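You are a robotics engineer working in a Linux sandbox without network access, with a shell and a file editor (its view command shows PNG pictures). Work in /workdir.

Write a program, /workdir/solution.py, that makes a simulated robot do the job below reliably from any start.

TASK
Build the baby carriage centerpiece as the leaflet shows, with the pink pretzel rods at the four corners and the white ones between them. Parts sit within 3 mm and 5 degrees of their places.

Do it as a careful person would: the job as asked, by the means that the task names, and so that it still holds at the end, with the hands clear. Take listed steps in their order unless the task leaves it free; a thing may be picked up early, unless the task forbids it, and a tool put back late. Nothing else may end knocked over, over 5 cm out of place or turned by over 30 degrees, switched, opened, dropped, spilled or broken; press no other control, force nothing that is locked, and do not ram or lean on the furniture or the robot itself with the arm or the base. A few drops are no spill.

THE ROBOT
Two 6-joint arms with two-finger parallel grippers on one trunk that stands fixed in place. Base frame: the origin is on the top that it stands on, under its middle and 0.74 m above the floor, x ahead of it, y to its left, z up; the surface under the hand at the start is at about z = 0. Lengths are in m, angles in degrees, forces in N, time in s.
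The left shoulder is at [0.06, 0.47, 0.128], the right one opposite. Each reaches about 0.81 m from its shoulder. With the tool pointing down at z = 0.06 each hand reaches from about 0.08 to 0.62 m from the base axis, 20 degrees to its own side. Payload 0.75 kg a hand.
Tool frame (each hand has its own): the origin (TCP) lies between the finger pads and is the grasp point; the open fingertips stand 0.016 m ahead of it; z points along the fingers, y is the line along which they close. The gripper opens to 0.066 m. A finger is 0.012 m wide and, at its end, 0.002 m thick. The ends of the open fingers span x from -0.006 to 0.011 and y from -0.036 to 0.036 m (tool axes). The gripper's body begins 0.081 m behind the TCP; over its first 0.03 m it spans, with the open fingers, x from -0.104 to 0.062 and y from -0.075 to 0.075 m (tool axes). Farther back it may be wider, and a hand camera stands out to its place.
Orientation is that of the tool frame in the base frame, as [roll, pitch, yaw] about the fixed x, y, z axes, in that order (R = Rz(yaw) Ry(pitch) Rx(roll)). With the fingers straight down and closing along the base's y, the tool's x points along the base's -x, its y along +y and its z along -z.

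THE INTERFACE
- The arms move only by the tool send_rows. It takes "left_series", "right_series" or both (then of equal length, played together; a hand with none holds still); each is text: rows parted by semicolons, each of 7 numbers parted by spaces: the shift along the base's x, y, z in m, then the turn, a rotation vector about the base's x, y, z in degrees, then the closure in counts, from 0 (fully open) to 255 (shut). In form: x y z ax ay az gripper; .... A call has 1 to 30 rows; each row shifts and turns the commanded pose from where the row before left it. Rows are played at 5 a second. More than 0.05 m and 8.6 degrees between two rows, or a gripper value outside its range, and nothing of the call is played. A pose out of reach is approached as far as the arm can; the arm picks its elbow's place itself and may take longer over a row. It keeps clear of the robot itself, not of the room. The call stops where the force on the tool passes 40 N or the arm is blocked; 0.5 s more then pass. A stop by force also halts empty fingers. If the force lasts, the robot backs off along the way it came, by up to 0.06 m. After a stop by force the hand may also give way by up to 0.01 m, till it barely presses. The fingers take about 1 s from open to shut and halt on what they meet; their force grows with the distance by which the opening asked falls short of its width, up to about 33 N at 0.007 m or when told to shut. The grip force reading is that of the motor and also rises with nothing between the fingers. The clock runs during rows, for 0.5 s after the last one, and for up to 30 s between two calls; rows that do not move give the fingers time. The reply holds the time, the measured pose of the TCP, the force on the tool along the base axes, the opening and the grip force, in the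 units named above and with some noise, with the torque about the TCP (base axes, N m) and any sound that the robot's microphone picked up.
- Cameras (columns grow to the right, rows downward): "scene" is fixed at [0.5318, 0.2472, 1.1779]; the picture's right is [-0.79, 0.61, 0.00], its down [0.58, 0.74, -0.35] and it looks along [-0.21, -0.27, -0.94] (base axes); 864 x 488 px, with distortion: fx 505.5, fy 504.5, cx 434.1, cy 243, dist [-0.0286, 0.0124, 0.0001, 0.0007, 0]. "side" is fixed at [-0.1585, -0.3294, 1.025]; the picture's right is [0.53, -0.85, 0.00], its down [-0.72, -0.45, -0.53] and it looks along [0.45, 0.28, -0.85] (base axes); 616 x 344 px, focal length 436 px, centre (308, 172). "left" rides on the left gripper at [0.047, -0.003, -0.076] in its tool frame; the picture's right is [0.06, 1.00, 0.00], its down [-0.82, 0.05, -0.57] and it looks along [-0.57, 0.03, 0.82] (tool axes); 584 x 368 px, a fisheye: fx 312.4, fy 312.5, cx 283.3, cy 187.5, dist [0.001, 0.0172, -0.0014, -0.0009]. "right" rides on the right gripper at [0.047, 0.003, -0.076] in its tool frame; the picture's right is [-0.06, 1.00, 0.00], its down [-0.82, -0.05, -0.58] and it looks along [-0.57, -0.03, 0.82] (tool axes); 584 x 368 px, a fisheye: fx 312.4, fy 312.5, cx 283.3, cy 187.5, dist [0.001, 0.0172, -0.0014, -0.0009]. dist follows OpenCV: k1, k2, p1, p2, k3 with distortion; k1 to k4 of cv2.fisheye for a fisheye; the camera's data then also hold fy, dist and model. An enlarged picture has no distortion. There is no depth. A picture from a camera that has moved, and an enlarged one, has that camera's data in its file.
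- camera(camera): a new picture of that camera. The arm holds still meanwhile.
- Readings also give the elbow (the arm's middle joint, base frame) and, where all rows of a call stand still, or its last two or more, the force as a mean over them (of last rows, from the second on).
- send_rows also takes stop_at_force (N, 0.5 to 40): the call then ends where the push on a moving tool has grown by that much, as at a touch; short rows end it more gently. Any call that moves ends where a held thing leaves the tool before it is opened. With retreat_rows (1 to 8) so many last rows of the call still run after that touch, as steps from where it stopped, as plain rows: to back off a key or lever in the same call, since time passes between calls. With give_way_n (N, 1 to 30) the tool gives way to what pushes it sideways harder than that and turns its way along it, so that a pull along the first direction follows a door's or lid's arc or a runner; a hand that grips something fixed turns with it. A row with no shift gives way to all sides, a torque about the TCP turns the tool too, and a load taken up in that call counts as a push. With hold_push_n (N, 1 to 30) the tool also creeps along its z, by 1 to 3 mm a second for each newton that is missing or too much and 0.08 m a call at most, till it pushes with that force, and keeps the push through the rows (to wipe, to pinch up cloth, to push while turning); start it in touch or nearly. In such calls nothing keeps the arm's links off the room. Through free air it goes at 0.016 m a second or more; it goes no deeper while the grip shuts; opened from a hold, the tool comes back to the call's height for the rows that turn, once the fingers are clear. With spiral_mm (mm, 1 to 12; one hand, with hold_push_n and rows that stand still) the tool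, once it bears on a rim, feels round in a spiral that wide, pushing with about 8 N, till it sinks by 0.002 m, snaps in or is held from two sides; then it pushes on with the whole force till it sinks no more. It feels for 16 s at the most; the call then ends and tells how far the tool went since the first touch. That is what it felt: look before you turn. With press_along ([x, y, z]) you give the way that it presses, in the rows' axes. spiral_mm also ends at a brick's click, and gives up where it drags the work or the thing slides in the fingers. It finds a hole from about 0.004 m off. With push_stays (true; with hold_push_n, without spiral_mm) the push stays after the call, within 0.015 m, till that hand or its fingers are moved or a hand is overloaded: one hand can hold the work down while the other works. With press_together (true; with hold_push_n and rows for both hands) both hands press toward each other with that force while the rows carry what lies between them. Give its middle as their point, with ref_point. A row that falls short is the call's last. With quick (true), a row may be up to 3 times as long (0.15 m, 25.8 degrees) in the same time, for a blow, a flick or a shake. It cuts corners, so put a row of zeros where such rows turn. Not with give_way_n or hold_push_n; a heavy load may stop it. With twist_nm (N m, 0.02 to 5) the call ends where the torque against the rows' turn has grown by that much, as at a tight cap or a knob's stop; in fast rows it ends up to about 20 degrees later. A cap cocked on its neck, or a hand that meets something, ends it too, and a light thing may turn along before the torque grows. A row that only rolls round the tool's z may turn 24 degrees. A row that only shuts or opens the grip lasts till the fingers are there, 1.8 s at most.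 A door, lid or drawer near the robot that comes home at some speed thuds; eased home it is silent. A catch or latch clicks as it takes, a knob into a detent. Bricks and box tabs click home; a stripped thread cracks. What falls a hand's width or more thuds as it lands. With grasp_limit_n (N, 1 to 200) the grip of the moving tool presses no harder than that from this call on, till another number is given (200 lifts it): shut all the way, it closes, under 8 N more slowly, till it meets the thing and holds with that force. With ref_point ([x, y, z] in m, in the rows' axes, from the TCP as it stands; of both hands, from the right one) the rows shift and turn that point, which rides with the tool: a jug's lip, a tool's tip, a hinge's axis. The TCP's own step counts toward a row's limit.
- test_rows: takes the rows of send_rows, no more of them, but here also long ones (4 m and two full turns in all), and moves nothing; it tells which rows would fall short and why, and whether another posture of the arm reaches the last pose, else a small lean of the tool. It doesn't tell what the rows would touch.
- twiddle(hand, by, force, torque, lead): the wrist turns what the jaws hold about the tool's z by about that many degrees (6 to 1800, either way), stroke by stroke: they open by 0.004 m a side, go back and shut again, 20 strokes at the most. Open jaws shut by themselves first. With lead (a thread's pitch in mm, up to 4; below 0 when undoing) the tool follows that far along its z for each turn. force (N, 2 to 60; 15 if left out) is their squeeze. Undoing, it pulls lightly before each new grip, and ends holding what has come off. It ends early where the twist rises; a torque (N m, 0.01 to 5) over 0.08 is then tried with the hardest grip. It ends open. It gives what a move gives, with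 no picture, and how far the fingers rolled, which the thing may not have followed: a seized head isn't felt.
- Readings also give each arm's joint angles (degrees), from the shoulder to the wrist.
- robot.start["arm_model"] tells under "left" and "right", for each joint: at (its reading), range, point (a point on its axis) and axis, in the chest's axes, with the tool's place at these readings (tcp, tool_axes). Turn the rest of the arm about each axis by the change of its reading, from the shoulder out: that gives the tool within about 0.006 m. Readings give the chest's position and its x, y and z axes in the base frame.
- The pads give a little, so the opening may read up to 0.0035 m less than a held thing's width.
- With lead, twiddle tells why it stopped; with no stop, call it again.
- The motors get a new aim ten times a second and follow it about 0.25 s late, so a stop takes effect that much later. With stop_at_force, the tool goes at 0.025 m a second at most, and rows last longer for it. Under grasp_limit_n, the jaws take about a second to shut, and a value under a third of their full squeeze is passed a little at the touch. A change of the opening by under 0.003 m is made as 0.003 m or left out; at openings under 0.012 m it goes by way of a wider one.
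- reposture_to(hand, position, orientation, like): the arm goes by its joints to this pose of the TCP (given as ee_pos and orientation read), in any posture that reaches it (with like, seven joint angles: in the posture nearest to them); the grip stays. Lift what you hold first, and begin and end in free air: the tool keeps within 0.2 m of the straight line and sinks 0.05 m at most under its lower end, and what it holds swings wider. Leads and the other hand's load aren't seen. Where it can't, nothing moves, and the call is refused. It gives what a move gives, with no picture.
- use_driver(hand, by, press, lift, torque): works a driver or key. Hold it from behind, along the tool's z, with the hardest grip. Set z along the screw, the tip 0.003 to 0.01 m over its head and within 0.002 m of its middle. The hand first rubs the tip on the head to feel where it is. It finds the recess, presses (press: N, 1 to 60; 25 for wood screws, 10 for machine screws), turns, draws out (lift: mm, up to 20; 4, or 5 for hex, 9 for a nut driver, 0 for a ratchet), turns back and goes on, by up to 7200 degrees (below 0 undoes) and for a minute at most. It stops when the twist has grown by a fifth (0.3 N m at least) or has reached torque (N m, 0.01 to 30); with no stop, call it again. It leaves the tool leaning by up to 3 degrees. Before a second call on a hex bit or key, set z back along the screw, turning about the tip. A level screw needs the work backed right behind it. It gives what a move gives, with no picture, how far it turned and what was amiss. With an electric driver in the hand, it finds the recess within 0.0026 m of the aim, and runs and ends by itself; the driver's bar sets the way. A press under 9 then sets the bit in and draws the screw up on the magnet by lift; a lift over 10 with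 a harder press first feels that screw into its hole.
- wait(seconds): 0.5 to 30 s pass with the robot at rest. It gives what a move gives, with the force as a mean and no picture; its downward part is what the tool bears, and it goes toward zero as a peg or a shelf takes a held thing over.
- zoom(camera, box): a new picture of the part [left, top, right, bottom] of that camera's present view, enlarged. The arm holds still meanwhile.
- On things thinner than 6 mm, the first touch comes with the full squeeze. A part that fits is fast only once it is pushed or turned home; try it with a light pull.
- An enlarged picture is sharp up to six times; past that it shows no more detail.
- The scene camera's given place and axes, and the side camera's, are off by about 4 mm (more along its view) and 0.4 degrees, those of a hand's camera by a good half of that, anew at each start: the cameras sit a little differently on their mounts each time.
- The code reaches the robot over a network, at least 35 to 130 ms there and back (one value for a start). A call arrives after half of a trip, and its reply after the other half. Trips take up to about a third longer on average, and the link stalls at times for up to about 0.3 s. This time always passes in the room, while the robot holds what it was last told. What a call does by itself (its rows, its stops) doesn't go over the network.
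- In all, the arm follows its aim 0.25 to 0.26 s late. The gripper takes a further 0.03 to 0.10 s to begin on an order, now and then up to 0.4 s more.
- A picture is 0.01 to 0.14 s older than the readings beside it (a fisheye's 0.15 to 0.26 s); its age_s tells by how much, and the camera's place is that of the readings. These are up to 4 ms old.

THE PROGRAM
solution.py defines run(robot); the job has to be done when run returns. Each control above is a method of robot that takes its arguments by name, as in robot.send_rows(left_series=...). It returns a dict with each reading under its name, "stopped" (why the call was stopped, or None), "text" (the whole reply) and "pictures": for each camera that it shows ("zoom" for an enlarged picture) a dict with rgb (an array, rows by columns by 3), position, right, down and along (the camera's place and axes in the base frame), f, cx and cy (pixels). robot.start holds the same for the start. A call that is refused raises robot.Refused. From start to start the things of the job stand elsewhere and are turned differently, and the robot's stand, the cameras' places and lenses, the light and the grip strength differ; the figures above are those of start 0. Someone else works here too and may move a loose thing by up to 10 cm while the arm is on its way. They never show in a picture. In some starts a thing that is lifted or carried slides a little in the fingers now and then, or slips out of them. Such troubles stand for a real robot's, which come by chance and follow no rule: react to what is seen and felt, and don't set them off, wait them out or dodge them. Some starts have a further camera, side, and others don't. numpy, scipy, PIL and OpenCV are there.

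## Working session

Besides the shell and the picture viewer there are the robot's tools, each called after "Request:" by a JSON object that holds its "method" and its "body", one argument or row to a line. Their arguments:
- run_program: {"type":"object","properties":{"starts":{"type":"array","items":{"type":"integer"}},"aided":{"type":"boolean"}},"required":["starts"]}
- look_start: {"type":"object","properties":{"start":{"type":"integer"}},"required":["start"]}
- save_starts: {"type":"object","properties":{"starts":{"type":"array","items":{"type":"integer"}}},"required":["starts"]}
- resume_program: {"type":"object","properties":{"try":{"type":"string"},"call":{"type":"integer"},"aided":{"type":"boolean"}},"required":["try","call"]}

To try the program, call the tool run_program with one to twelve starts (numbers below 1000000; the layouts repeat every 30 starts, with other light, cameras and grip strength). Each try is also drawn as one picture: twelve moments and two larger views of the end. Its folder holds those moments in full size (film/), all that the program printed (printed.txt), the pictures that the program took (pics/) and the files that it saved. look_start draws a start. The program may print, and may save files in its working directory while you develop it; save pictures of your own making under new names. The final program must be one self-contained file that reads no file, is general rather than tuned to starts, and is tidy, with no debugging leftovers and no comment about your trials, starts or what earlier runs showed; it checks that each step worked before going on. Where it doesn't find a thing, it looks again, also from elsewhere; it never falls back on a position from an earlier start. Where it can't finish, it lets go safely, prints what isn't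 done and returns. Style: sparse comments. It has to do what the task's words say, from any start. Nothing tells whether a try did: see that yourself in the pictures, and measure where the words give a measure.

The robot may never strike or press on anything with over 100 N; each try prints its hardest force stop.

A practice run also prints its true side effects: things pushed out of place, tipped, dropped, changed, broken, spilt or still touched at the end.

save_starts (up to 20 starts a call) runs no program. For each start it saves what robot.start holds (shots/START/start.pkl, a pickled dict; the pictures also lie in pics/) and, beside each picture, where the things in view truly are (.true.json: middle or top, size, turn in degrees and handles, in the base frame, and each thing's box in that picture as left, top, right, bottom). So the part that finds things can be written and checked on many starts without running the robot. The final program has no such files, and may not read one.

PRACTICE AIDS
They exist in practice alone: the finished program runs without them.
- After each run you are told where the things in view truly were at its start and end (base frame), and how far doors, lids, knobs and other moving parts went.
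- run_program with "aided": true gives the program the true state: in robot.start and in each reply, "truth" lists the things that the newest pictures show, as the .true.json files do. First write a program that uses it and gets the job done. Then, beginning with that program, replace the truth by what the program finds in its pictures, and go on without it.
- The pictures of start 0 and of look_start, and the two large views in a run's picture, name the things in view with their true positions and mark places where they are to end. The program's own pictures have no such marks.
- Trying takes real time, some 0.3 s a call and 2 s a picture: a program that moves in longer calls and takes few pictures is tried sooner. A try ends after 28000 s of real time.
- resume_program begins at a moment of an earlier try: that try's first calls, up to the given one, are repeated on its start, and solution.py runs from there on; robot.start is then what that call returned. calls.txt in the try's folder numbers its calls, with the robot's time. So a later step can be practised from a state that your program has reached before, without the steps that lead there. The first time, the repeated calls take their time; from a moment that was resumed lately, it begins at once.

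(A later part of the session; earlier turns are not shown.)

View /workdir/tmp/a.png

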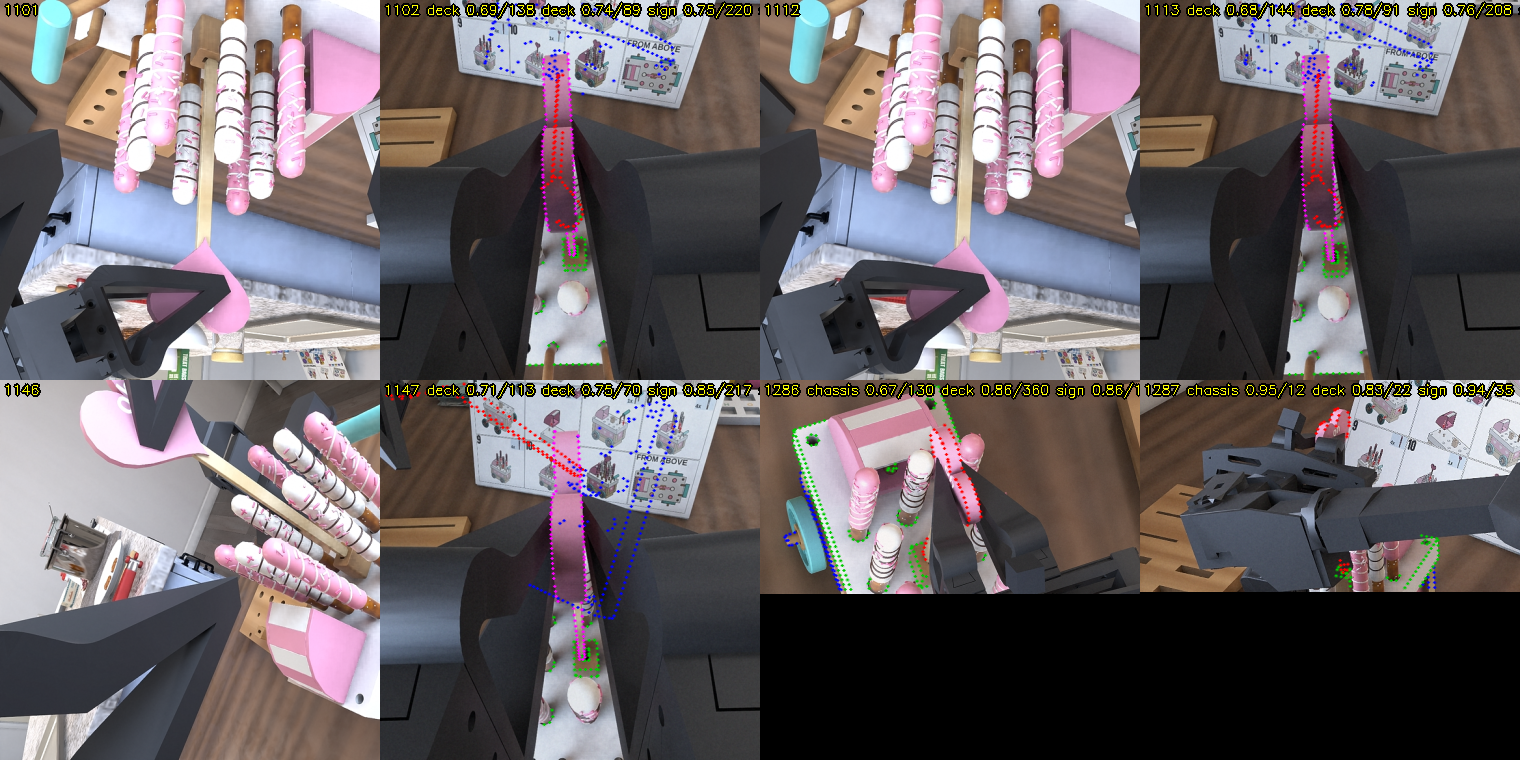

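```bash
cd /workdir && wc -l src/*.py && ls runs | tail -15
```

```text
   151 src/a_base.py
   360 src/b_vision.py
   315 src/c_parts.py
    86 src/d_search.py
   134 src/e_belief.py
   187 src/f_arm.py
   179 src/g_plan.py
   396 src/h_world.py
   693 src/i_job.py
    16 src/j_run.py
  2517 total
023_start35
023_start38
023_start39
024_start100
024_start103
024_start104
024_start107
024_start109
024_start90
024_start91
024_start92
024_start94
024_start96
024_start97
024_start99
```

```bash
cd /workdir && cat src/f_arm.py src/g_plan.py
```

```text
# ---------------------------------------------------------------- the arms

def read_pose(reply, side):
    return pose(reply[side + '_ee_pos'], Rotation.from_euler('xyz', reply[side + '_orientation'], degrees=True).as_matrix())


def read_joints(reply, side):
    """Joint angles from the joint and the pose readings together, which is finer than either."""
    q = np.array(reply[side + '_joint angles'])[[0, 1, 3, 4, 5, 6]] * DEG * SPIN[side]
    T, F = read_pose(reply, side), fk(side, q)
    weight = np.r_[[1 / 5e-5] * 3, [1 / (0.05 * DEG)] * 9]
    miss = np.r_[T[:3, 3] - F[:3, 3], rotvec(T[:3, :3] @ F[:3, :3].T), np.zeros(6)]
    return q + np.linalg.lstsq(np.r_[jacobian(side, q), np.eye(6)] * weight[:, None], miss * weight, rcond=None)[0]


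def loads(side, q):
    """Rough gravity torques on the joints, in N m."""
    frames = chain(side, q)
    places = np.array([f[:3, 3] for f in frames])
    axes = np.array([f[:3, k] for f, k in zip(frames, (2, 1, 1, 2, 1, 2))])
    masses = [(1, 8.0, 0.3 * places[1] + 0.7 * places[2]), (2, 7.0, (places[2] + places[4]) / 2),
              (4, 7.0, 0.55 * places[4] + 0.45 * places[6])]
    return np.array([sum(w * axes[j] @ np.cross(c - places[j], -EZ) for last, w, c in masses if j <= last) for j in range(6)])


def friction(side, q):
    """Middle and half width of the band in which each joint may rest off its aim."""
    g = loads(side, q)
    middle = np.array([0, 0.2, 0, 0, 0, 0]) + np.array([0, 0.19, 0.12, 0.46, 0.46, 0]) * g
    half = np.array([0.14, 0.47, 0.48, 0.16, 0.22, 0.13]) + np.array([0, 0.09, 0, 0, 0, 0]) * np.abs(g)
    return middle * DEG, half * DEG


class Arm(Frame):
    """An arm. Its state is the offset of the true joint angles from those read; its frame is the true tool frame."""

    def __init__(self, robot, belief, side):
        self.robot, self.side, self.parent, self.belief = robot, side, None, belief
        self.at = belief.grow(self, np.diag((np.array([1, 1.2, 1.2, 2.2, 2.5, 2.2]) * DEG) ** 2))
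        self.offset, self.q, self.held, self.closure = np.zeros(6), read_joints(robot.start, side), None, 0
        self.width = self.hold = robot.start[side + '_gripper_width']
        self.limit = 200
        self.mount = inv(fk(side, self.q)) @ View(robot.start['pictures'][side]).T
        self.camera = Frame(belief, self, self.mount, spread(2, 2, 2.5, 0.25, 0.25, 0.25))
        self.command, self.aim, self.astray = None, None, True
        self.trim, self.trim_cov = np.zeros((6, 2)), np.tile(np.diag([0.08, 0.05]) ** 2 * DEG ** 2, (6, 1, 1))

    @property
    def joints(self):
        return self.q + self.offset

    @property
    def T(self):
        return fk(self.side, self.joints)

    def sensitivity(self):
        J = jacobian(self.side, self.joints)
        S = np.zeros((6, len(self.belief.P)))
        S[:, self.at] = np.r_[J[:3] + np.cross(self.T[:3, 3], J[3:].T).T, J[3:]]
        return S

    def correct(self, step):
        self.offset = self.offset + step

    def note(self, q):
        travel = np.abs(q - self.q)
        share = np.minimum((travel + 0.2 * travel.max()) / 0.5, 1)
        self.loosen(np.diag((0.3 * DEG * share) ** 2 + (0.03 * DEG) ** 2 * np.minimum(travel / (0.3 * DEG), 1)))
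        self.q = q

    def read(self, reply):
        self.note(read_joints(reply, self.side))
        self.width = reply[self.side + '_gripper_width']

    def band(self, q):
        middle, half = friction(self.side, q)
        return middle + self.trim[:, 0], np.maximum(half + self.trim[:, 1], 0.4 * half)

    def learn(self, lag, moved, way):
        """Updates each joint's band from how far it stayed off its aim after a move in free air."""
        middle, half = self.band(self.q)
        sweep = min(np.abs(moved[:3]).max() / 0.3, 1)
        self.trim_cov += np.diag([0.004 + 0.035 * sweep, 0.002 + 0.015 * sweep]) ** 2 * DEG ** 2
        miss = np.clip(lag - middle + way * half, -0.5 * DEG, 0.5 * DEG)
        for j in np.flatnonzero(way * (sweep < 0.15)):
            h, P = np.array([1, -way[j]]), self.trim_cov[j]
            gain = P @ h / (h @ P @ h + (0.14 * DEG) ** 2)
            self.trim[j] += gain * miss[j]
            P -= np.outer(gain, h @ P)

    def resync(self):
        """Gives the arm an absolute aim; rows only ever add to it."""
        self.astray = False
        T = fk(self.side, self.q - self.band(self.q)[0])
        angles = np.round(Rotation.from_matrix(T[:3, :3]).as_euler('xyz', degrees=True), 1)
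        self.command = pose(np.round(T[:3, 3], 4), Rotation.from_euler('xyz', angles, degrees=True).as_matrix())
        like = np.insert(self.q * SPIN[self.side], 2, 0) / DEG
        try:
            self.read(self.robot.reposture_to(hand=self.side, position=self.command[:3, 3].tolist(), orientation=angles.tolist(),
                                              like=like.round(1).tolist()))
        except self.robot.Refused:
            self.command = fk(self.side, self.q)
        self.aim = ik(self.side, self.command, self.q)

    def rows_to(self, aim):
        aim = np.clip(aim, Q_LOW + 1.5 * DEG, Q_HIGH - 1.5 * DEG)
        goal, rows = fk(self.side, aim), []
        distance, angle = gap(self.command, goal)
        for left in range(int(max(distance / 0.048, angle / (8.3 * DEG))) + 1, 0, -1):
            T = blend(self.command, goal, 1 / left)
            step = np.round(T[:3, 3] - self.command[:3, 3], 4)
            spin = np.round(rotvec(T[:3, :3] @ self.command[:3, :3].T) / DEG, 1)
            self.command = pose(self.command[:3, 3] + step, rot(spin * DEG) @ self.command[:3, :3])
            rows.append(' '.join([f'{v:.4f}' for v in step] + [f'{v:.1f}' for v in spin] + [str(self.closure)]))
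        self.aim = ik(self.side, self.command, aim)
        return rows

    def send(self, rows, **options):
        for i in range(0, len(rows), 30):
            with suppress(self.robot.Refused):
                reply = self.robot.send_rows(**{self.side + '_series': ';'.join(rows[i:i + 30])}, **options)
                self.read(reply)
                if not reply['stopped'] and 'out of reach' not in reply['text']:
                    continue
            self.astray = True
            return

    def still(self, count):
        return [f'0 0 0 0 0 0 {self.closure}'] * count

    def follow(self, path, free=True):
        """Moves through postures, leading each joint by its friction; returns whether it was stopped or fell short."""
        if self.astray:
            self.resync()
        before, rows = self.q, []
        path = np.r_[[self.q], np.array(path) - self.offset]
        steps = np.diff(path, axis=0)
        ways = np.sign(steps) * (np.abs(steps).sum(0) > 0.02 * DEG)
        for q, way in zip(path, np.r_[ways[:1], ways]):
            middle, half = self.band(q)
            rows += self.rows_to(q - middle + way * half)
        lead = self.aim
        self.send(rows + self.still(2) + self.rows_to(path[-1] - middle))
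        self.astray |= free and gap(fk(self.side, self.q), fk(self.side, path[-1]))[0] > 0.025
        trace('log', 'move', self.side, before, path[-1], self.q, lead, ways[-1], self.trim.copy(), free, len(rows), bool(self.held))
        if free and not self.astray:
            self.learn(self.q - lead, self.q - before, ways[-1])
        if self.held and (self.astray or self.width < self.hold - 1.5 * MM) and self.shut(self.limit) < 1.2 * MM:
            raise Dropped(self.held)
        return self.astray

    def glide(self, *goals, step=0.012, free=True):
        """Moves along straight lines through some tool poses."""
        path = [self.joints]
        for goal in goals:
            line = tool_line(self.side, path[-1], goal, step)
            if line is None:
                raise Failed(f'a pose is out of the {self.side} arm\'s reach')
            path += line
        return self.follow(path[1:], free)

    def settle(self, goal, near):
        for _ in range(2):
            distance, angle = gap(self.T, goal)
            if distance + 0.03 * angle < near or self.glide(goal):
                break
        if gap(self.T, goal)[0] > near + 5 * MM:
            raise Failed(f'the {self.side} arm is held up')

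    def set_opening(self, width):
        self.closure = int(np.clip(round(255 * (1 - width / OPEN)), 0, 255))

    def open(self, width):
        self.set_opening(width)
        self.send(self.still(2))

    def shut(self, limit):
        self.closure, self.limit = 255, limit
        for _ in range(8):
            before = self.width
            self.send(self.still(3), grasp_limit_n=limit)
            if abs(self.width - before) < 0.5 * MM:
                break
        self.hold = self.width
        return self.width


# ---------------------------------------------------------------- planning

# The leaning mast, the things at the table's far side and the arms' bases, with the berth that the robot gives itself.
FURNITURE = mm(((-57, 57), (-57, 57), (0, 75)), ((740, 1200), (-600, 600), (0, 150)),
               *[((-0.28 * z - 55, -0.28 * z + 22), (-26, 26), (z, z + 120)) for z in range(0, 720, 120)],
               *[((-50, x), (b * 470 - y, b * 470 + y), (0, z)) for b in SIDES
                 for x, y, z in ((170, 110, 25), (168, 50, 90), (145, 82, 90), (120, 62, 170))])


def posture_cost(q):
    if q is None or (q < Q_LOW + 4 * DEG).any() or (q > Q_HIGH - 4 * DEG).any() or q[2] < 40 * DEG or q[4] < 15 * DEG:
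        return np.inf
    d = q / DEG
    over = np.array([(56 - d[2]) / 10, (d[2] - 150) / 15, (30 - d[4]) / 12, (d[4] - 112) / 8, (abs(d[3]) - 70) / 60,
                     (abs(d[5]) - 150) / 20, (-45 - d[1]) / 30])
    return (np.maximum(over, 0) ** 2).sum()


def arm_balls(side, q, hand):
    """Balls over the whole arm; hand holds those that ride with the tool."""
    frames = chain(side, q)
    elbow, wrist = frames[2][:3, 3], frames[4][:3, 3]
    links = [np.r_[elbow + s * (wrist - elbow), 0.045] for s in (0, 0.2, 0.4, 0.6, 0.8)]
    links += [np.r_[apply(frames[1], (0, y, UPPER)), 0.026] for y in (-0.02, 0.02)]
    return np.r_[np.c_[apply(frames[-1], hand[:, :3]), hand[:, 3]], links]


def carried(kind, in_hand):
    return np.c_[apply(in_hand, kind.points), np.zeros(len(kind.points))]


class Room:
    """Obstacles: the table, boxes for furniture and things, balls for another arm."""

    def __init__(self, things, balls=None):
        parts = [(FURNITURE, np.eye(4))] + [(kind.boxes, T) for kind, T in things]
        self.R = np.concatenate([[T[:3, :3]] * len(boxes) for boxes, T in parts])
        self.centre = np.concatenate([apply(T, boxes.mean(2)) for boxes, T in parts])
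        self.half = np.concatenate([np.ptp(boxes, axis=2) / 2 for boxes, _ in parts])
        self.extent = np.einsum('nij,nj->ni', np.abs(self.R), self.half)
        self.balls = balls

    def clearance(self, balls, enough=0.04, table=True):
        P, r = balls[:, :3], balls[:, 3]
        low, high = (P - r[:, None]).min(0) - enough, (P + r[:, None]).max(0) + enough
        least = min(enough, (P[:, 2] - r).min()) if table else enough
        near = ((self.centre + self.extent > low) & (self.centre - self.extent < high)).all(1)
        if near.any():
            d = np.abs((P - self.centre[near, None]) @ self.R[near]) - self.half[near, None]
            least = min(least, (np.sqrt((np.maximum(d, 0) ** 2).sum(2)) + np.minimum(d.max(2), 0) - r).min())
        if self.balls is not None:
            least = min(least, (cdist(P, self.balls[:, :3]) - r[:, None] - self.balls[:, 3]).min())
        return least


def span(steps):
    return np.linalg.norm(steps * (1, 1, 1, 0.4, 0.4, 0.2), axis=1)


def joint_line(side, a, b, step=0.02):
    """Postures from a (left out) to b, about one step of the hand apart."""
    sweep = np.abs(b - a) @ (0.45, 0.45, 0.35, 0.2, 0.2, 0.15)
    return [a + s * (b - a) for s in np.linspace(0, 1, int(sweep / step) + 2)[1:]]


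def tool_line(side, q, goal, step=0.01):
    """Postures along the straight line to a tool pose, or None if it leaves the arm's reach."""
    start, path = fk(side, q), [q]
    distance, angle = gap(start, goal)
    for s in np.linspace(0, 1, int(max(distance, angle * 0.15) / step) + 2)[1:]:
        q = ik(side, blend(start, goal, s), path[-1])
        if q is None or (q < Q_LOW).any() or (q > Q_HIGH).any() or q[2] < 28 * DEG:
            return None
        path.append(q)
    return path[1:]


class Router:
    """Finds a free path in joint space; near its ends it may be as tight as they are."""

    def __init__(self, side, hand, room):
        self.side, self.hand, self.room, self.chance = side, hand, room, np.random.default_rng(0)

    def free(self, q):
        return self.room.clearance(arm_balls(self.side, q, self.hand))

    def fits(self, q, ends, margin):
        return self.free(q) > min([margin] + [least + 0.08 * np.abs(q - end).max() for end, least in ends])

    def passable(self, corners, ends, margin):
        line = [q for a, b in zip(corners, corners[1:]) for q in joint_line(self.side, a, b, 0.012)]
        return all(self.fits(line[i], ends, margin) for i in sorted(range(len(line)), key=lambda i: (i % 8 != 3, i % 2)))

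    def ladders(self, end, ways):
        """Straight ways out from a posture, each with its cost and the room at its top."""
        found = []
        for way in ways:
            rungs, least = [end], self.free(end)
            need = min(least - 0.002, 0.02)
            while least >= need and len(rungs) < 8:
                if len(rungs) > 1 or not found:
                    found.append((0.08 * len(rungs) + 40 * max(0.022 - least, 0) + 0.2 * (1 - way[2]), rungs, least - 0.002))
                q = ik(self.side, pose(0.025 * way) @ fk(self.side, rungs[-1]), rungs[-1])
                if posture_cost(q) == np.inf or self.free((q + rungs[-1]) / 2) < need:
                    break
                rungs, least = rungs + [q], self.free(q)
        return cheapest(found, 14)

    def arches(self, pairs):
        """Ways from one ladder's top to another's that bend up and back."""
        draw = self.chance.uniform
        for k in range(1200):
            _, up, _, down = pairs[int(draw() ** 2 * len(pairs))]
            a, b = up[1][-1], down[1][-1]
            back, fold, pitch, swing = draw((0, -35, -25, -25), (50, 30, 25, 25)) * DEG * draw(0.15, 1)
            lift = np.array([swing * (k % 3 == 0), -back, fold, 0, back - fold + pitch * (k % 4 == 0), 0])
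            shares = [(draw(),), (0, 1), np.sort(draw(size=2)), (0, 0.5, 1)][k % 7 % 4]
            vias = [a + np.clip(s + self.chance.normal(size=6) * 0.35 * (k % 5 > 1), 0, 1) * (b - a) + lift * draw(0, 1.5) for s in shares]
            for q in vias:
                q[4] = np.clip(q[4], 20 * DEG, 117 * DEG)
            if all(posture_cost(q) < np.inf for q in vias):
                yield span(np.diff([a, *vias, b], axis=0)).sum() + up[0] + down[0], up, vias, down

    def over_the_top(self, start, goal, ways, margin):
        ups, downs = self.ladders(start, ways), self.ladders(goal, ways)
        pairs = cheapest([(up[0] + down[0], up, [], down) for up in ups for down in downs], None)
        for paths in (pairs, self.arches(pairs)):
            for _, (_, up, above), vias, (_, down, beyond) in cheapest(paths, None):
                if (all(self.free(q) > margin for q in vias)
                        and self.passable([up[-1], *vias, down[-1]], [(up[-1], above), (down[-1], beyond)], margin)):
                    return up + vias + down[::-1]

    def threaded(self, start, goal, margin):
        """Grows a tree of ways from each end until they meet."""
        ends, trees = [(q, self.free(q) - 0.002) for q in (start, goal)], ([[start]], [[goal]])
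        for k in range(2500):
            own, other = trees[k % 2], trees[1 - k % 2]
            way = own[int(len(own) * self.chance.uniform() ** (0.3, 1, 3)[k % 3])]
            step = self.chance.normal((0, 0, 0.3, 0, 0, 0), (1, 1, 1, 4, 4, 4)) * self.chance.uniform(0.008, 0.04)
            q = ik(self.side, pose(step[:3]) @ fk(self.side, way[-1]) @ pose(R=rot(step[3:])), way[-1])
            if posture_cost(q) == np.inf or not self.passable([way[-1], q], ends, margin):
                continue
            own.append(way + [q])
            near = other[np.argmin(span(np.array([w[-1] for w in other]) - q))]
            line = joint_line(self.side, q, near[-1], 0.012)
            gone = next((i for i, p in enumerate(line) if not self.fits(p, ends, margin)), None)
            if gone is None:
                corners, short = (own[-1] + near[::-1])[::1 - 2 * (k % 2)], [start]
                while len(corners) > 1:
                    last = next((i for i in range(len(corners) - 1, 1, -1) if self.passable([corners[0], corners[i]], ends, margin)), 1)
                    corners = corners[last:]
                    short.append(corners[0])
                return short
            if gone > 3:
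                own.append(own[-1] + [line[gone - 2]])

    def route(self, start, goal):
        """The corners of a path, or None."""
        slants = [unit((np.cos(a), np.sin(a), rise)) for a in np.arange(0, 360, 30) * DEG for rise in (0.2, 1.2)]
        return (self.over_the_top(start, goal, [EZ], 0.022) or self.over_the_top(start, goal, [EZ, *slants], 0.022)
                or self.threaded(start, goal, 0.018) or self.over_the_top(start, goal, [EZ], 0.012)
                or self.threaded(start, goal, 0.012) or self.threaded(start, goal, 0.007))


def viewpoints(side, mount, focus, distances, heights=(20, 35, 50, 65, 80)):
    """Postures, with their costs, from which the hand camera has the focus in the free part of its picture."""
    sight = unit((-0.3, 0, 1))
    base = tool_pose(mount[:3, 3], sight, EY)
    for distance in distances:
        for height in np.array(heights) * DEG:
            for bearing in np.arange(0, 360, 15) * DEG:
                out = np.r_[np.cos(height) * np.array([np.cos(bearing), np.sin(bearing)]), np.sin(height)]
                eye = tool_pose(focus + distance * out, -out, np.cross(EZ, out))
                for roll in np.array([0, 180, 60, -60, 120, -120]) * DEG:
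                    q = ik(side, eye @ turn(EZ, roll) @ inv(base))
                    if posture_cost(q) < 3:
                        yield posture_cost(q), q, eye[:3, 3]
```

```bash
cd /workdir && sed -n 1,345p src/i_job.py
```

```text
# ---------------------------------------------------------------- choosing grasps and places

STATION = flat(0.24, 0.0, 45 * DEG)
BACK = shift(z=-0.05)
HOPELESS = 12


def stance(side, poses, width, room):
    """The cost of a few tool poses, for their postures and their room."""
    postures = [ik(side, T) for T in poses]
    cost = max(map(posture_cost, postures))
    if cost > 6:
        return np.inf
    hand = hand_balls(min(width, OPEN))
    least = min(room.clearance(arm_balls(side, q, hand), 0.01) for q in postures)
    return np.inf if least < -0.002 else cost + (max(0.007 - least, 0) / 0.004) ** 2


def differ(A, B):
    """Whether a plan made for one pose no longer serves for the other."""
    distance, angle = gap(A, B)
    return distance > 0.015 or angle > 10 * DEG


class Plan:
    """A way to take a thing to a seat; placed is the thing's final pose on the seat's base."""

    def __init__(self, cost, arm, thing, grasp, seat, base, placed):
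        self.cost, self.arm, self.thing, self.grasp, self.seat, self.base, self.placed = cost, arm, thing, grasp, seat, base, placed
        self.watched_from, self.pecks = [], 0

    def goal(self, height, aside=0.0):
        """The tool pose that holds the thing so far out of its seat."""
        return self.base.T @ pose(self.seat.way * height + aside) @ self.placed @ inv(self.thing.local)

    def misfit(self, aside=0.0):
        """How far the thing's highest tip is out of the seat, and how far any is aside."""
        tips = self.thing.kind.tips
        d = apply(inv(self.base.T) @ self.thing.T, tips) - apply(self.placed, tips) - aside
        return (d @ self.seat.way).max(), np.linalg.norm(np.cross(d, self.seat.way), axis=1).max()


class Planner(World):
    def __init__(self, robot):
        super().__init__(robot)
        self.chance, self.unchecked, self.balks, self.shoves = np.random.default_rng(0), [], [], 0

    @property
    def chassis(self):
        return self.all_of(CHASSIS)[0]

    @property
    def carriage(self):
        return [t for t in self.things if t.rides_on(self.chassis)]

    def free(self, seats):
        return [s for s in seats if not any(t.seat is s and t.home for t in self.things)]

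    def loose(self, kind):
        """The parts of a kind to choose from: one that is in a hand or out of true comes first."""
        things = [t for t in self.all_of(kind) if not t.home]
        return [t for t in things if isinstance(t.parent, Arm)] or [t for t in things if t.seat][:1] or things

    def way_out(self, thing):
        return thing.parent.T[:3, :3] @ thing.seat.way * (thing.seat.stroke + 0.016) if thing.seat else 0.04 * EZ

    def pick_cost(self, arm, thing, grasp, T, room):
        if np.linalg.norm(T[:3, 3] - SHOULDER[arm.side]) > 0.8:
            return np.inf
        T = T @ grasp.T
        return 0.6 * stance(arm.side, [T, T @ BACK, pose(self.way_out(thing)) @ T], grasp.opening, room)

    def picks(self, things, but=()):
        """Each way to take one of the things: its cost, the arm, the thing and the grasp."""
        kind, found = things[0].kind, []
        if isinstance(arm := things[0].parent, Arm):
            return [(0.0, arm, arm.held, Grasp(inv(arm.held.local), arm.width + 0.001, 0))]
        for grasps in (kind.grasps, kind.spare):
            for thing, arm in [(t, a) for t in things for a in self.arms.values() if not a.held]:
                room = self.room(arm, [thing, *but], alone=True)
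                found += [(g.cost + 1.5 * thing.shunned.count(g) + self.pick_cost(arm, thing, g, thing.T, room), arm, thing, g)
                          for g in grasps]
            if any(cost < 2 for cost, *_ in found):
                break
        return cheapest(found, None)

    def plan(self, picks, seats, moved=np.eye(4), earlier=()):
        """The cheapest plan with one of the picks, were the carriage moved by the given transform and the earlier steps done."""
        best, known, things = None, {}, {thing for _, _, thing, _ in picks}
        room = Room([(t.kind, moved @ t.T if t.rides_on(self.chassis) else t.T) for t in self.things if t not in things]
                    + [(kind, moved @ self.all_of(s.base)[0].T @ s.T) for kind, filled in earlier for s in filled])
        for cost, arm, thing, grasp in picks:
            if best and cost > best.cost:
                break
            for seat in [s for s in seats if all(t is thing or t.seat is not s for t in self.things)]:
                base = self.all_of(seat.base)[0]
                B = moved @ base.T
                balked = 2.5 * sum(a is arm and s is seat and not differ(was, B) for a, s, was in self.balks)
                near, far = (pose(B[:3, :3] @ seat.way * (seat.stroke + h)) for h in (0.018, seat.headroom))
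                for turned in thing.kind.turns + ([turn(EZ, np.pi)] if thing.kind is DECK else []):
                    T = B @ seat.T @ turned @ grasp.T
                    key = arm.side, (T.round(3) + 0.0).tobytes()
                    if key not in known:
                        known[key] = balked + stance(arm.side, [T, T @ BACK, near @ T], grasp.width + 0.009, room)
                        if seat.headroom and known[key] < np.inf:
                            known[key] += 0.25 * stance(arm.side, [far @ T], grasp.width, room)
                    total = cost + known[key] + (thing.kind is DECK and gap(B @ turned, STATION)[1] > np.pi / 2)
                    if total < (best.cost if best else np.inf):
                        best = Plan(total, arm, thing, grasp, seat, base, seat.T @ turned)
        return best

    def touch_up(self, picks):
        """A plan for a part that is in its seat but out of true, unless it had better be drawn out first."""
        thing = picks[0][2]
        if not thing.seat or thing.setbacks % 3 == 0:
            return None
        room, T = Room([(t.kind, t.T) for t in self.things if t is not thing]), thing.parent.T @ thing.placed
        for cost, arm, grasp in cheapest((cost + stance(arm.side, [T @ g.T, T @ g.T @ BACK], g.width + 0.009, room), arm, g)
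                                         for cost, arm, _, g in picks):
            plan = Plan(cost, arm, thing, grasp, thing.seat, thing.parent, thing.placed)
            out, aside = plan.misfit()
            trace('touch up', thing.kind.name, float(cost), out / MM, aside / MM)
            return plan if cost < 10 and out < thing.seat.stroke - 0.004 and aside < 3 * MM else None

    def spots(self, thing, rest):
        """Poses for a thing on free parts of the table, the roomiest first."""
        room, chosen = Room([(t.kind, t.T) for t in self.things if t is not thing]), []
        places = [(room.clearance(np.array([[x, y, 0.015, 0]]), 0.14, False), x, y)
                  for x in np.arange(0.1, 0.47, 0.02) for y in np.arange(-0.44, 0.45, 0.02)]
        for free, x, y in sorted(places, reverse=True):
            if free > 0.04 and all(np.hypot(x - u, y - v) > 0.055 for u, v in chosen):
                chosen.append((x, y))
        poses = [flat(x, y, yaw) @ pose(-apply(rest, thing.kind.middle) * (1, 1, 0)) @ rest
                 for x, y in chosen for yaw in np.arange(0, 360, 30) * DEG]
        return [T for T in poses if room.clearance(carried(thing.kind, T), table=False) > 0.015]

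    def detour(self, thing, seats):
        """The cost, the arm, the grasp and a spot for laying a thing down where it is handier for its seat."""
        holds = self.picks([thing])[:8]
        onward = [self.plan([(g.cost, arm, thing, g)], seats) for arm in self.arms.values() for g in thing.kind.from_above]
        onward = cheapest([(p.cost, p.arm, thing, p.grasp) for p in onward if p], 16)
        room, found = Room([(t.kind, t.T) for t in self.things if t is not thing]), []
        for T in self.spots(thing, thing.kind.rests[0]):
            first = cheapest((0.3 * cost + self.pick_cost(arm, thing, g, T, room), arm, g) for cost, arm, _, g in holds)
            for there, arm, grasp in first:
                far = 2 * gap(thing.T, T)[0] + 0.1 * gap(thing.T, T)[1]
                found += [(there + far + cost + self.pick_cost(a, thing, g, T, room), arm, grasp, T) for cost, a, _, g in onward]
        return cheapest(found)

    def stations(self):
        """Poses of the carriage with room to turn, the handiest for both arms first."""
        room = Room([(t.kind, t.T) for t in self.things if t not in self.carriage and not isinstance(t.parent, Arm)])
        spots = []
        for x in np.arange(0.18, 0.4, 0.01):
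            for y in np.arange(-0.12, 0.13, 0.01):
                free = room.clearance(np.array([[x, y, 0.02, 0.107]]), table=False)
                spots.append((np.hypot(x - STATION[0, 3], 2 * (y - STATION[1, 3])) + 6 * max(0.012 - free, 0), x, y))
        chosen = []
        for cost, x, y in sorted(spots):
            if all(np.hypot(x - u, y - v) > 0.035 for _, u, v in chosen) and len(chosen) < 10:
                chosen.append((cost, x, y))
        poses = [(cost + abs(a) * 0.0015, flat(x, y, yaw_of(STATION) + a * DEG + half)) for cost, x, y in chosen
                 for a in (0, 18, -18, 36, -36) for half in (0, np.pi)]
        return [T for _, T in sorted(poses, key=lambda p: p[0] + 0.005 * gap(p[1], self.chassis.T)[1])]

    def tracks(self, goal):
        """Free ways on the table from the carriage's pose to another."""
        carriage, start = self.carriage, self.chassis.T
        room = Room([(t.kind, t.T) for t in self.things if t not in carriage and not isinstance(t.parent, Arm)])
        body = np.concatenate([carried(t.kind, inv(start) @ t.T) for t in carriage])
        need = min(0.006, room.clearance(np.c_[apply(start, body[:, :3]), body[:, 3]], table=False) - 0.001)
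        way, short = goal[:2, 3] - start[:2, 3], wrap(yaw_of(goal) - yaw_of(start))
        s = np.linspace(0, 1, int((np.linalg.norm(way) + 0.1 * abs(short)) / 0.007) + 3)
        early, late = np.clip(2 * s, 0, 1), np.clip(2 * s - 1, 0, 1)
        for angle in (short, short - np.sign(short) * 2 * np.pi)[:2 if abs(short) > 2.4 else 1]:
            for gone, turned in ((s, s), (early, late), (late, early)):
                track = [flat(*(start[:2, 3] + g * way), yaw_of(start) + t * angle) for g, t in zip(gone, turned)]
                if all(room.clearance(np.c_[apply(T, body[:, :3]), body[:, 3]], table=False) > need for T in track):
                    yield track

    def shove_plan(self, goal):
        """An arm, a part of the carriage, a grasp and a track by which to slide the carriage to a pose."""
        chassis, carriage = self.chassis, self.carriage
        handles = [t for t in carriage if t is chassis or t.home and t.kind in (LONG_PANEL, DECK, HOOD)]
        outside = Room([(t.kind, t.T) for t in self.things if t not in carriage and not isinstance(t.parent, Arm)])
        for track in self.tracks(goal):
            best = (np.inf,)
            for arm in [a for a in self.arms.values() if not a.held]:
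                for thing in handles:
                    room = self.room(arm, [thing], alone=True)
                    for grasp in thing.kind.grasps:
                        held = inv(chassis.T) @ thing.T @ grasp.T
                        postures = [ik(arm.side, T @ held) for T in track]
                        cost = 2 * grasp.cost + thing.shunned.count(grasp) + max(map(posture_cost, postures))
                        if cost < best[0] and np.abs(np.diff(postures, axis=0)).max() < 1:
                            cost += stance(arm.side, [track[0] @ held, track[0] @ held @ BACK], grasp.opening, room)
                            cost += stance(arm.side, [T @ held for T in track[::3]] + [goal @ held @ BACK], grasp.opening, outside)
                            if cost < best[0]:
                                best = cost, arm, thing, grasp, track
            if best[0] < 8:
                return best[1:]

    def prospects(self, kind, seats, earlier):
        """A function that tells what each seat would cost, beyond the easiest pick, were the carriage at another pose."""
        things = self.loose(kind)
        thing, picks = things[0], self.picks(things, self.carriage)
        if thing.seat:
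            seats, picks = [thing.seat], cheapest([(g.cost, arm, thing, g) for arm in self.arms.values() for g in kind.grasps], None)
        ease, _, thing, _ = picks[0] if picks else (0, None, thing, None)
        picks = [p for p in picks if p[2] is thing][:None if thing.seat else 80]

        def costs(T):
            moved, left = T @ inv(self.chassis.T), picks
            if not thing.seat and not isinstance(thing.parent, Arm) and gap(T, thing.T)[0] < 0.4:
                room = Room([(t.kind, moved @ t.T) for t in self.carriage])
                left = [(max(cost, g.cost + self.pick_cost(arm, thing, g, thing.T, room)), arm, thing, g) for cost, arm, _, g in picks]
            for cost, arm, _, _ in cheapest(left if not thing.parent else []):
                left = left + [(cost + 2.5 + g.cost, arm, thing, g) for g in kind.from_above]
            plans = [self.plan(cheapest(left, None), [seat], moved, earlier) for seat in seats]
            found = sorted(min(p.cost - ease, HOPELESS) if p else HOPELESS for p in plans)
            return found[:len(things)]
        return costs

    def better_station(self, steps, urgent):
        """A shove to where the arms best reach the parts and free seats of these steps, if one is called for."""
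        prospects = [self.prospects(*step, steps[:k]) for k, step in enumerate(steps)]

        def costs(T):
            found = [prospect(T) for prospect in prospects]
            return sum(found, found[0] if steps[0][0] is WHEEL else [])

        now, options, wheels = costs(self.chassis.T), [], sum(bool(t.seat) for t in self.all_of(WHEEL))
        if max(now) < 1.7:
            return None
        for T in self.stations()[:70]:
            if urgent and prospects[0](T)[0] > now[0] - 1:
                continue
            # Wheels creep along their axles while the carriage slides.
            there, jolts = costs(T), wheels * (0.25 + np.dot(gap(T, self.chassis.T), (3, 0.2)))
            if urgent or sum(there) + jolts < sum(now) - 1.5:
                options.append((sum(there) + jolts + 0.02 * len(options), T))
                if max(there) < 1.2 and wheels < 4 and self.shove_plan(T):
                    break
        for _, T in cheapest(options, None):
            if shove := self.shove_plan(T):
                trace('shove', T[:2, 3], yaw_of(T) / DEG, shove[0].side, shove[1].kind.name, np.array(now), np.array(costs(T)))
                return shove


# ---------------------------------------------------------------- handling the parts

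class Builder(Planner):
    def go(self, arm, T):
        q = ik(arm.side, T)
        if q is None:
            raise Failed(f'a pose is out of the {arm.side} arm\'s reach')
        self.travel(arm, q)

    def make_way(self, arm, T, margin=0.035):
        """Parks the other arm if it is near this one's work."""
        other = self.other(arm)
        balls = Room([], arm_balls(other.side, other.joints, self.hand(other)))
        postures = [q for q in (ik(arm.side, T), ik(arm.side, T @ BACK)) if q is not None]
        if any(balls.clearance(arm_balls(arm.side, q, self.hand(arm)), 0.06, False) < margin for q in postures):
            self.park(other)

    def surround(self, arm, thing, grasp):
        """Steers the open fingers round a thing."""
        root, was = thing.root, thing.T
        thing.shunned.append(grasp)
        self.make_way(arm, was @ grasp.T)
        arm.set_opening(grasp.opening)
        self.go(arm, shift(z=0.02) @ was @ grasp.T @ BACK)
        least = 0.33 if thing.setbacks else 0.45
        if self.find(self.picture(arm.side), root, True, least) == 0:
            if not self.find(self.picture(arm.side, apply(root.T, root.kind.points), 0.02), root, True, least):
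                raise Missing(root)
        try:
            for back in (0.045, 0.022):
                if differ(was, thing.T):
                    raise Failed(f'the {thing.kind.name} lies differently than was thought')
                arm.settle(thing.T @ grasp.T @ shift(z=-back), 2 * MM)
                view = self.picture(arm.side, self.in_sight(arm.side, [thing]), 0.035)
                if root is not thing:
                    self.see(view, root, True, least)
                seen = self.find(view, thing, False, least)
                trace('close in', thing.kind.name, seen, untwist(inv(thing.T @ grasp.T) @ arm.T) / np.r_[[MM] * 3, [DEG] * 3])
                if seen == 0:
                    raise Missing(thing)
            arm.settle(thing.T @ grasp.T @ shift(z=-0.012), 1 * MM)
            arm.settle(thing.T @ grasp.T, 1.2 * MM)
        except Failed:
            left = 0.05 + (inv(was @ grasp.T) @ arm.T)[2, 3]
            if left > 0.01:
                arm.glide(arm.T @ shift(z=-left))
            raise

    def close_in(self, arm, thing, grasp):
        self.surround(arm, thing, grasp)
        width = arm.shut(thing.kind.squeeze)
        trace('gripped', thing.kind.name, width / MM, untwist(inv(thing.T @ grasp.T) @ arm.T) / np.r_[[MM] * 3, [DEG] * 3])
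        if not max(grasp.width - 0.005, 0.0012) < width < grasp.width + 0.004:
            self.let_go(arm, grasp.opening, arm.T)
            raise Missing(thing)
        thing.shunned.remove(grasp)

    def let_go(self, arm, opening, centred):
        arm.held = None
        arm.open(opening)
        aside = (inv(arm.T) @ centred)[1, 3]
        if abs(aside) > 1.2 * MM:
            arm.glide(arm.T @ shift(y=aside), free=False)
        arm.glide(centred @ BACK, step=0.008, free=False)

    def grip(self, arm, thing, grasp):
        self.close_in(arm, thing, grasp)
        if thing.parent:
            thing.root.loosen(spread(1, 1, 0, 0, 0, 0.5))
        local = twist(untwist(inv(arm.T) @ thing.T @ grasp.T) * (1, 0, 1, 0, 1, 0)) @ inv(grasp.T)
        thing.origin, thing.seat, arm.held = (thing.parent, thing.local, thing.seat), None, thing
        thing.reset(arm, local, moved_cov(spread(1.2, 0.25, 1.2, 0.8, 2, 0.8), inv(local)))

    def take(self, arm, thing, grasp):
        away = self.way_out(thing)
        self.grip(arm, thing, grasp)
        arm.glide(pose(away) @ arm.T, step=0.006, free=False)
        trace('lifted', arm.width / MM)

    def lay_down(self, arm, T):
        thing = arm.held
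        self.make_way(arm, T @ inv(thing.local))
        self.go(arm, shift(z=0.04) @ T @ inv(thing.local))
        self.slacken(thing)
        self.find(self.picture(arm.side), thing)
        arm.settle(shift(z=0.012) @ T @ inv(thing.local), 2 * MM)
        arm.glide(shift(z=-0.001) @ T @ inv(thing.local), step=0.004, free=False)
        thing.rest = thing.kind.rests[0]
        thing.reset(None, T, 0 * ON_TABLE)
        thing.loosen(0.3 * thing.play())
        self.let_go(arm, arm.width + 0.014, arm.T)

    def set_aside(self, arm):
        """Lays what a hand holds on a free spot: lying if the hand allows it, else as it hangs."""
```

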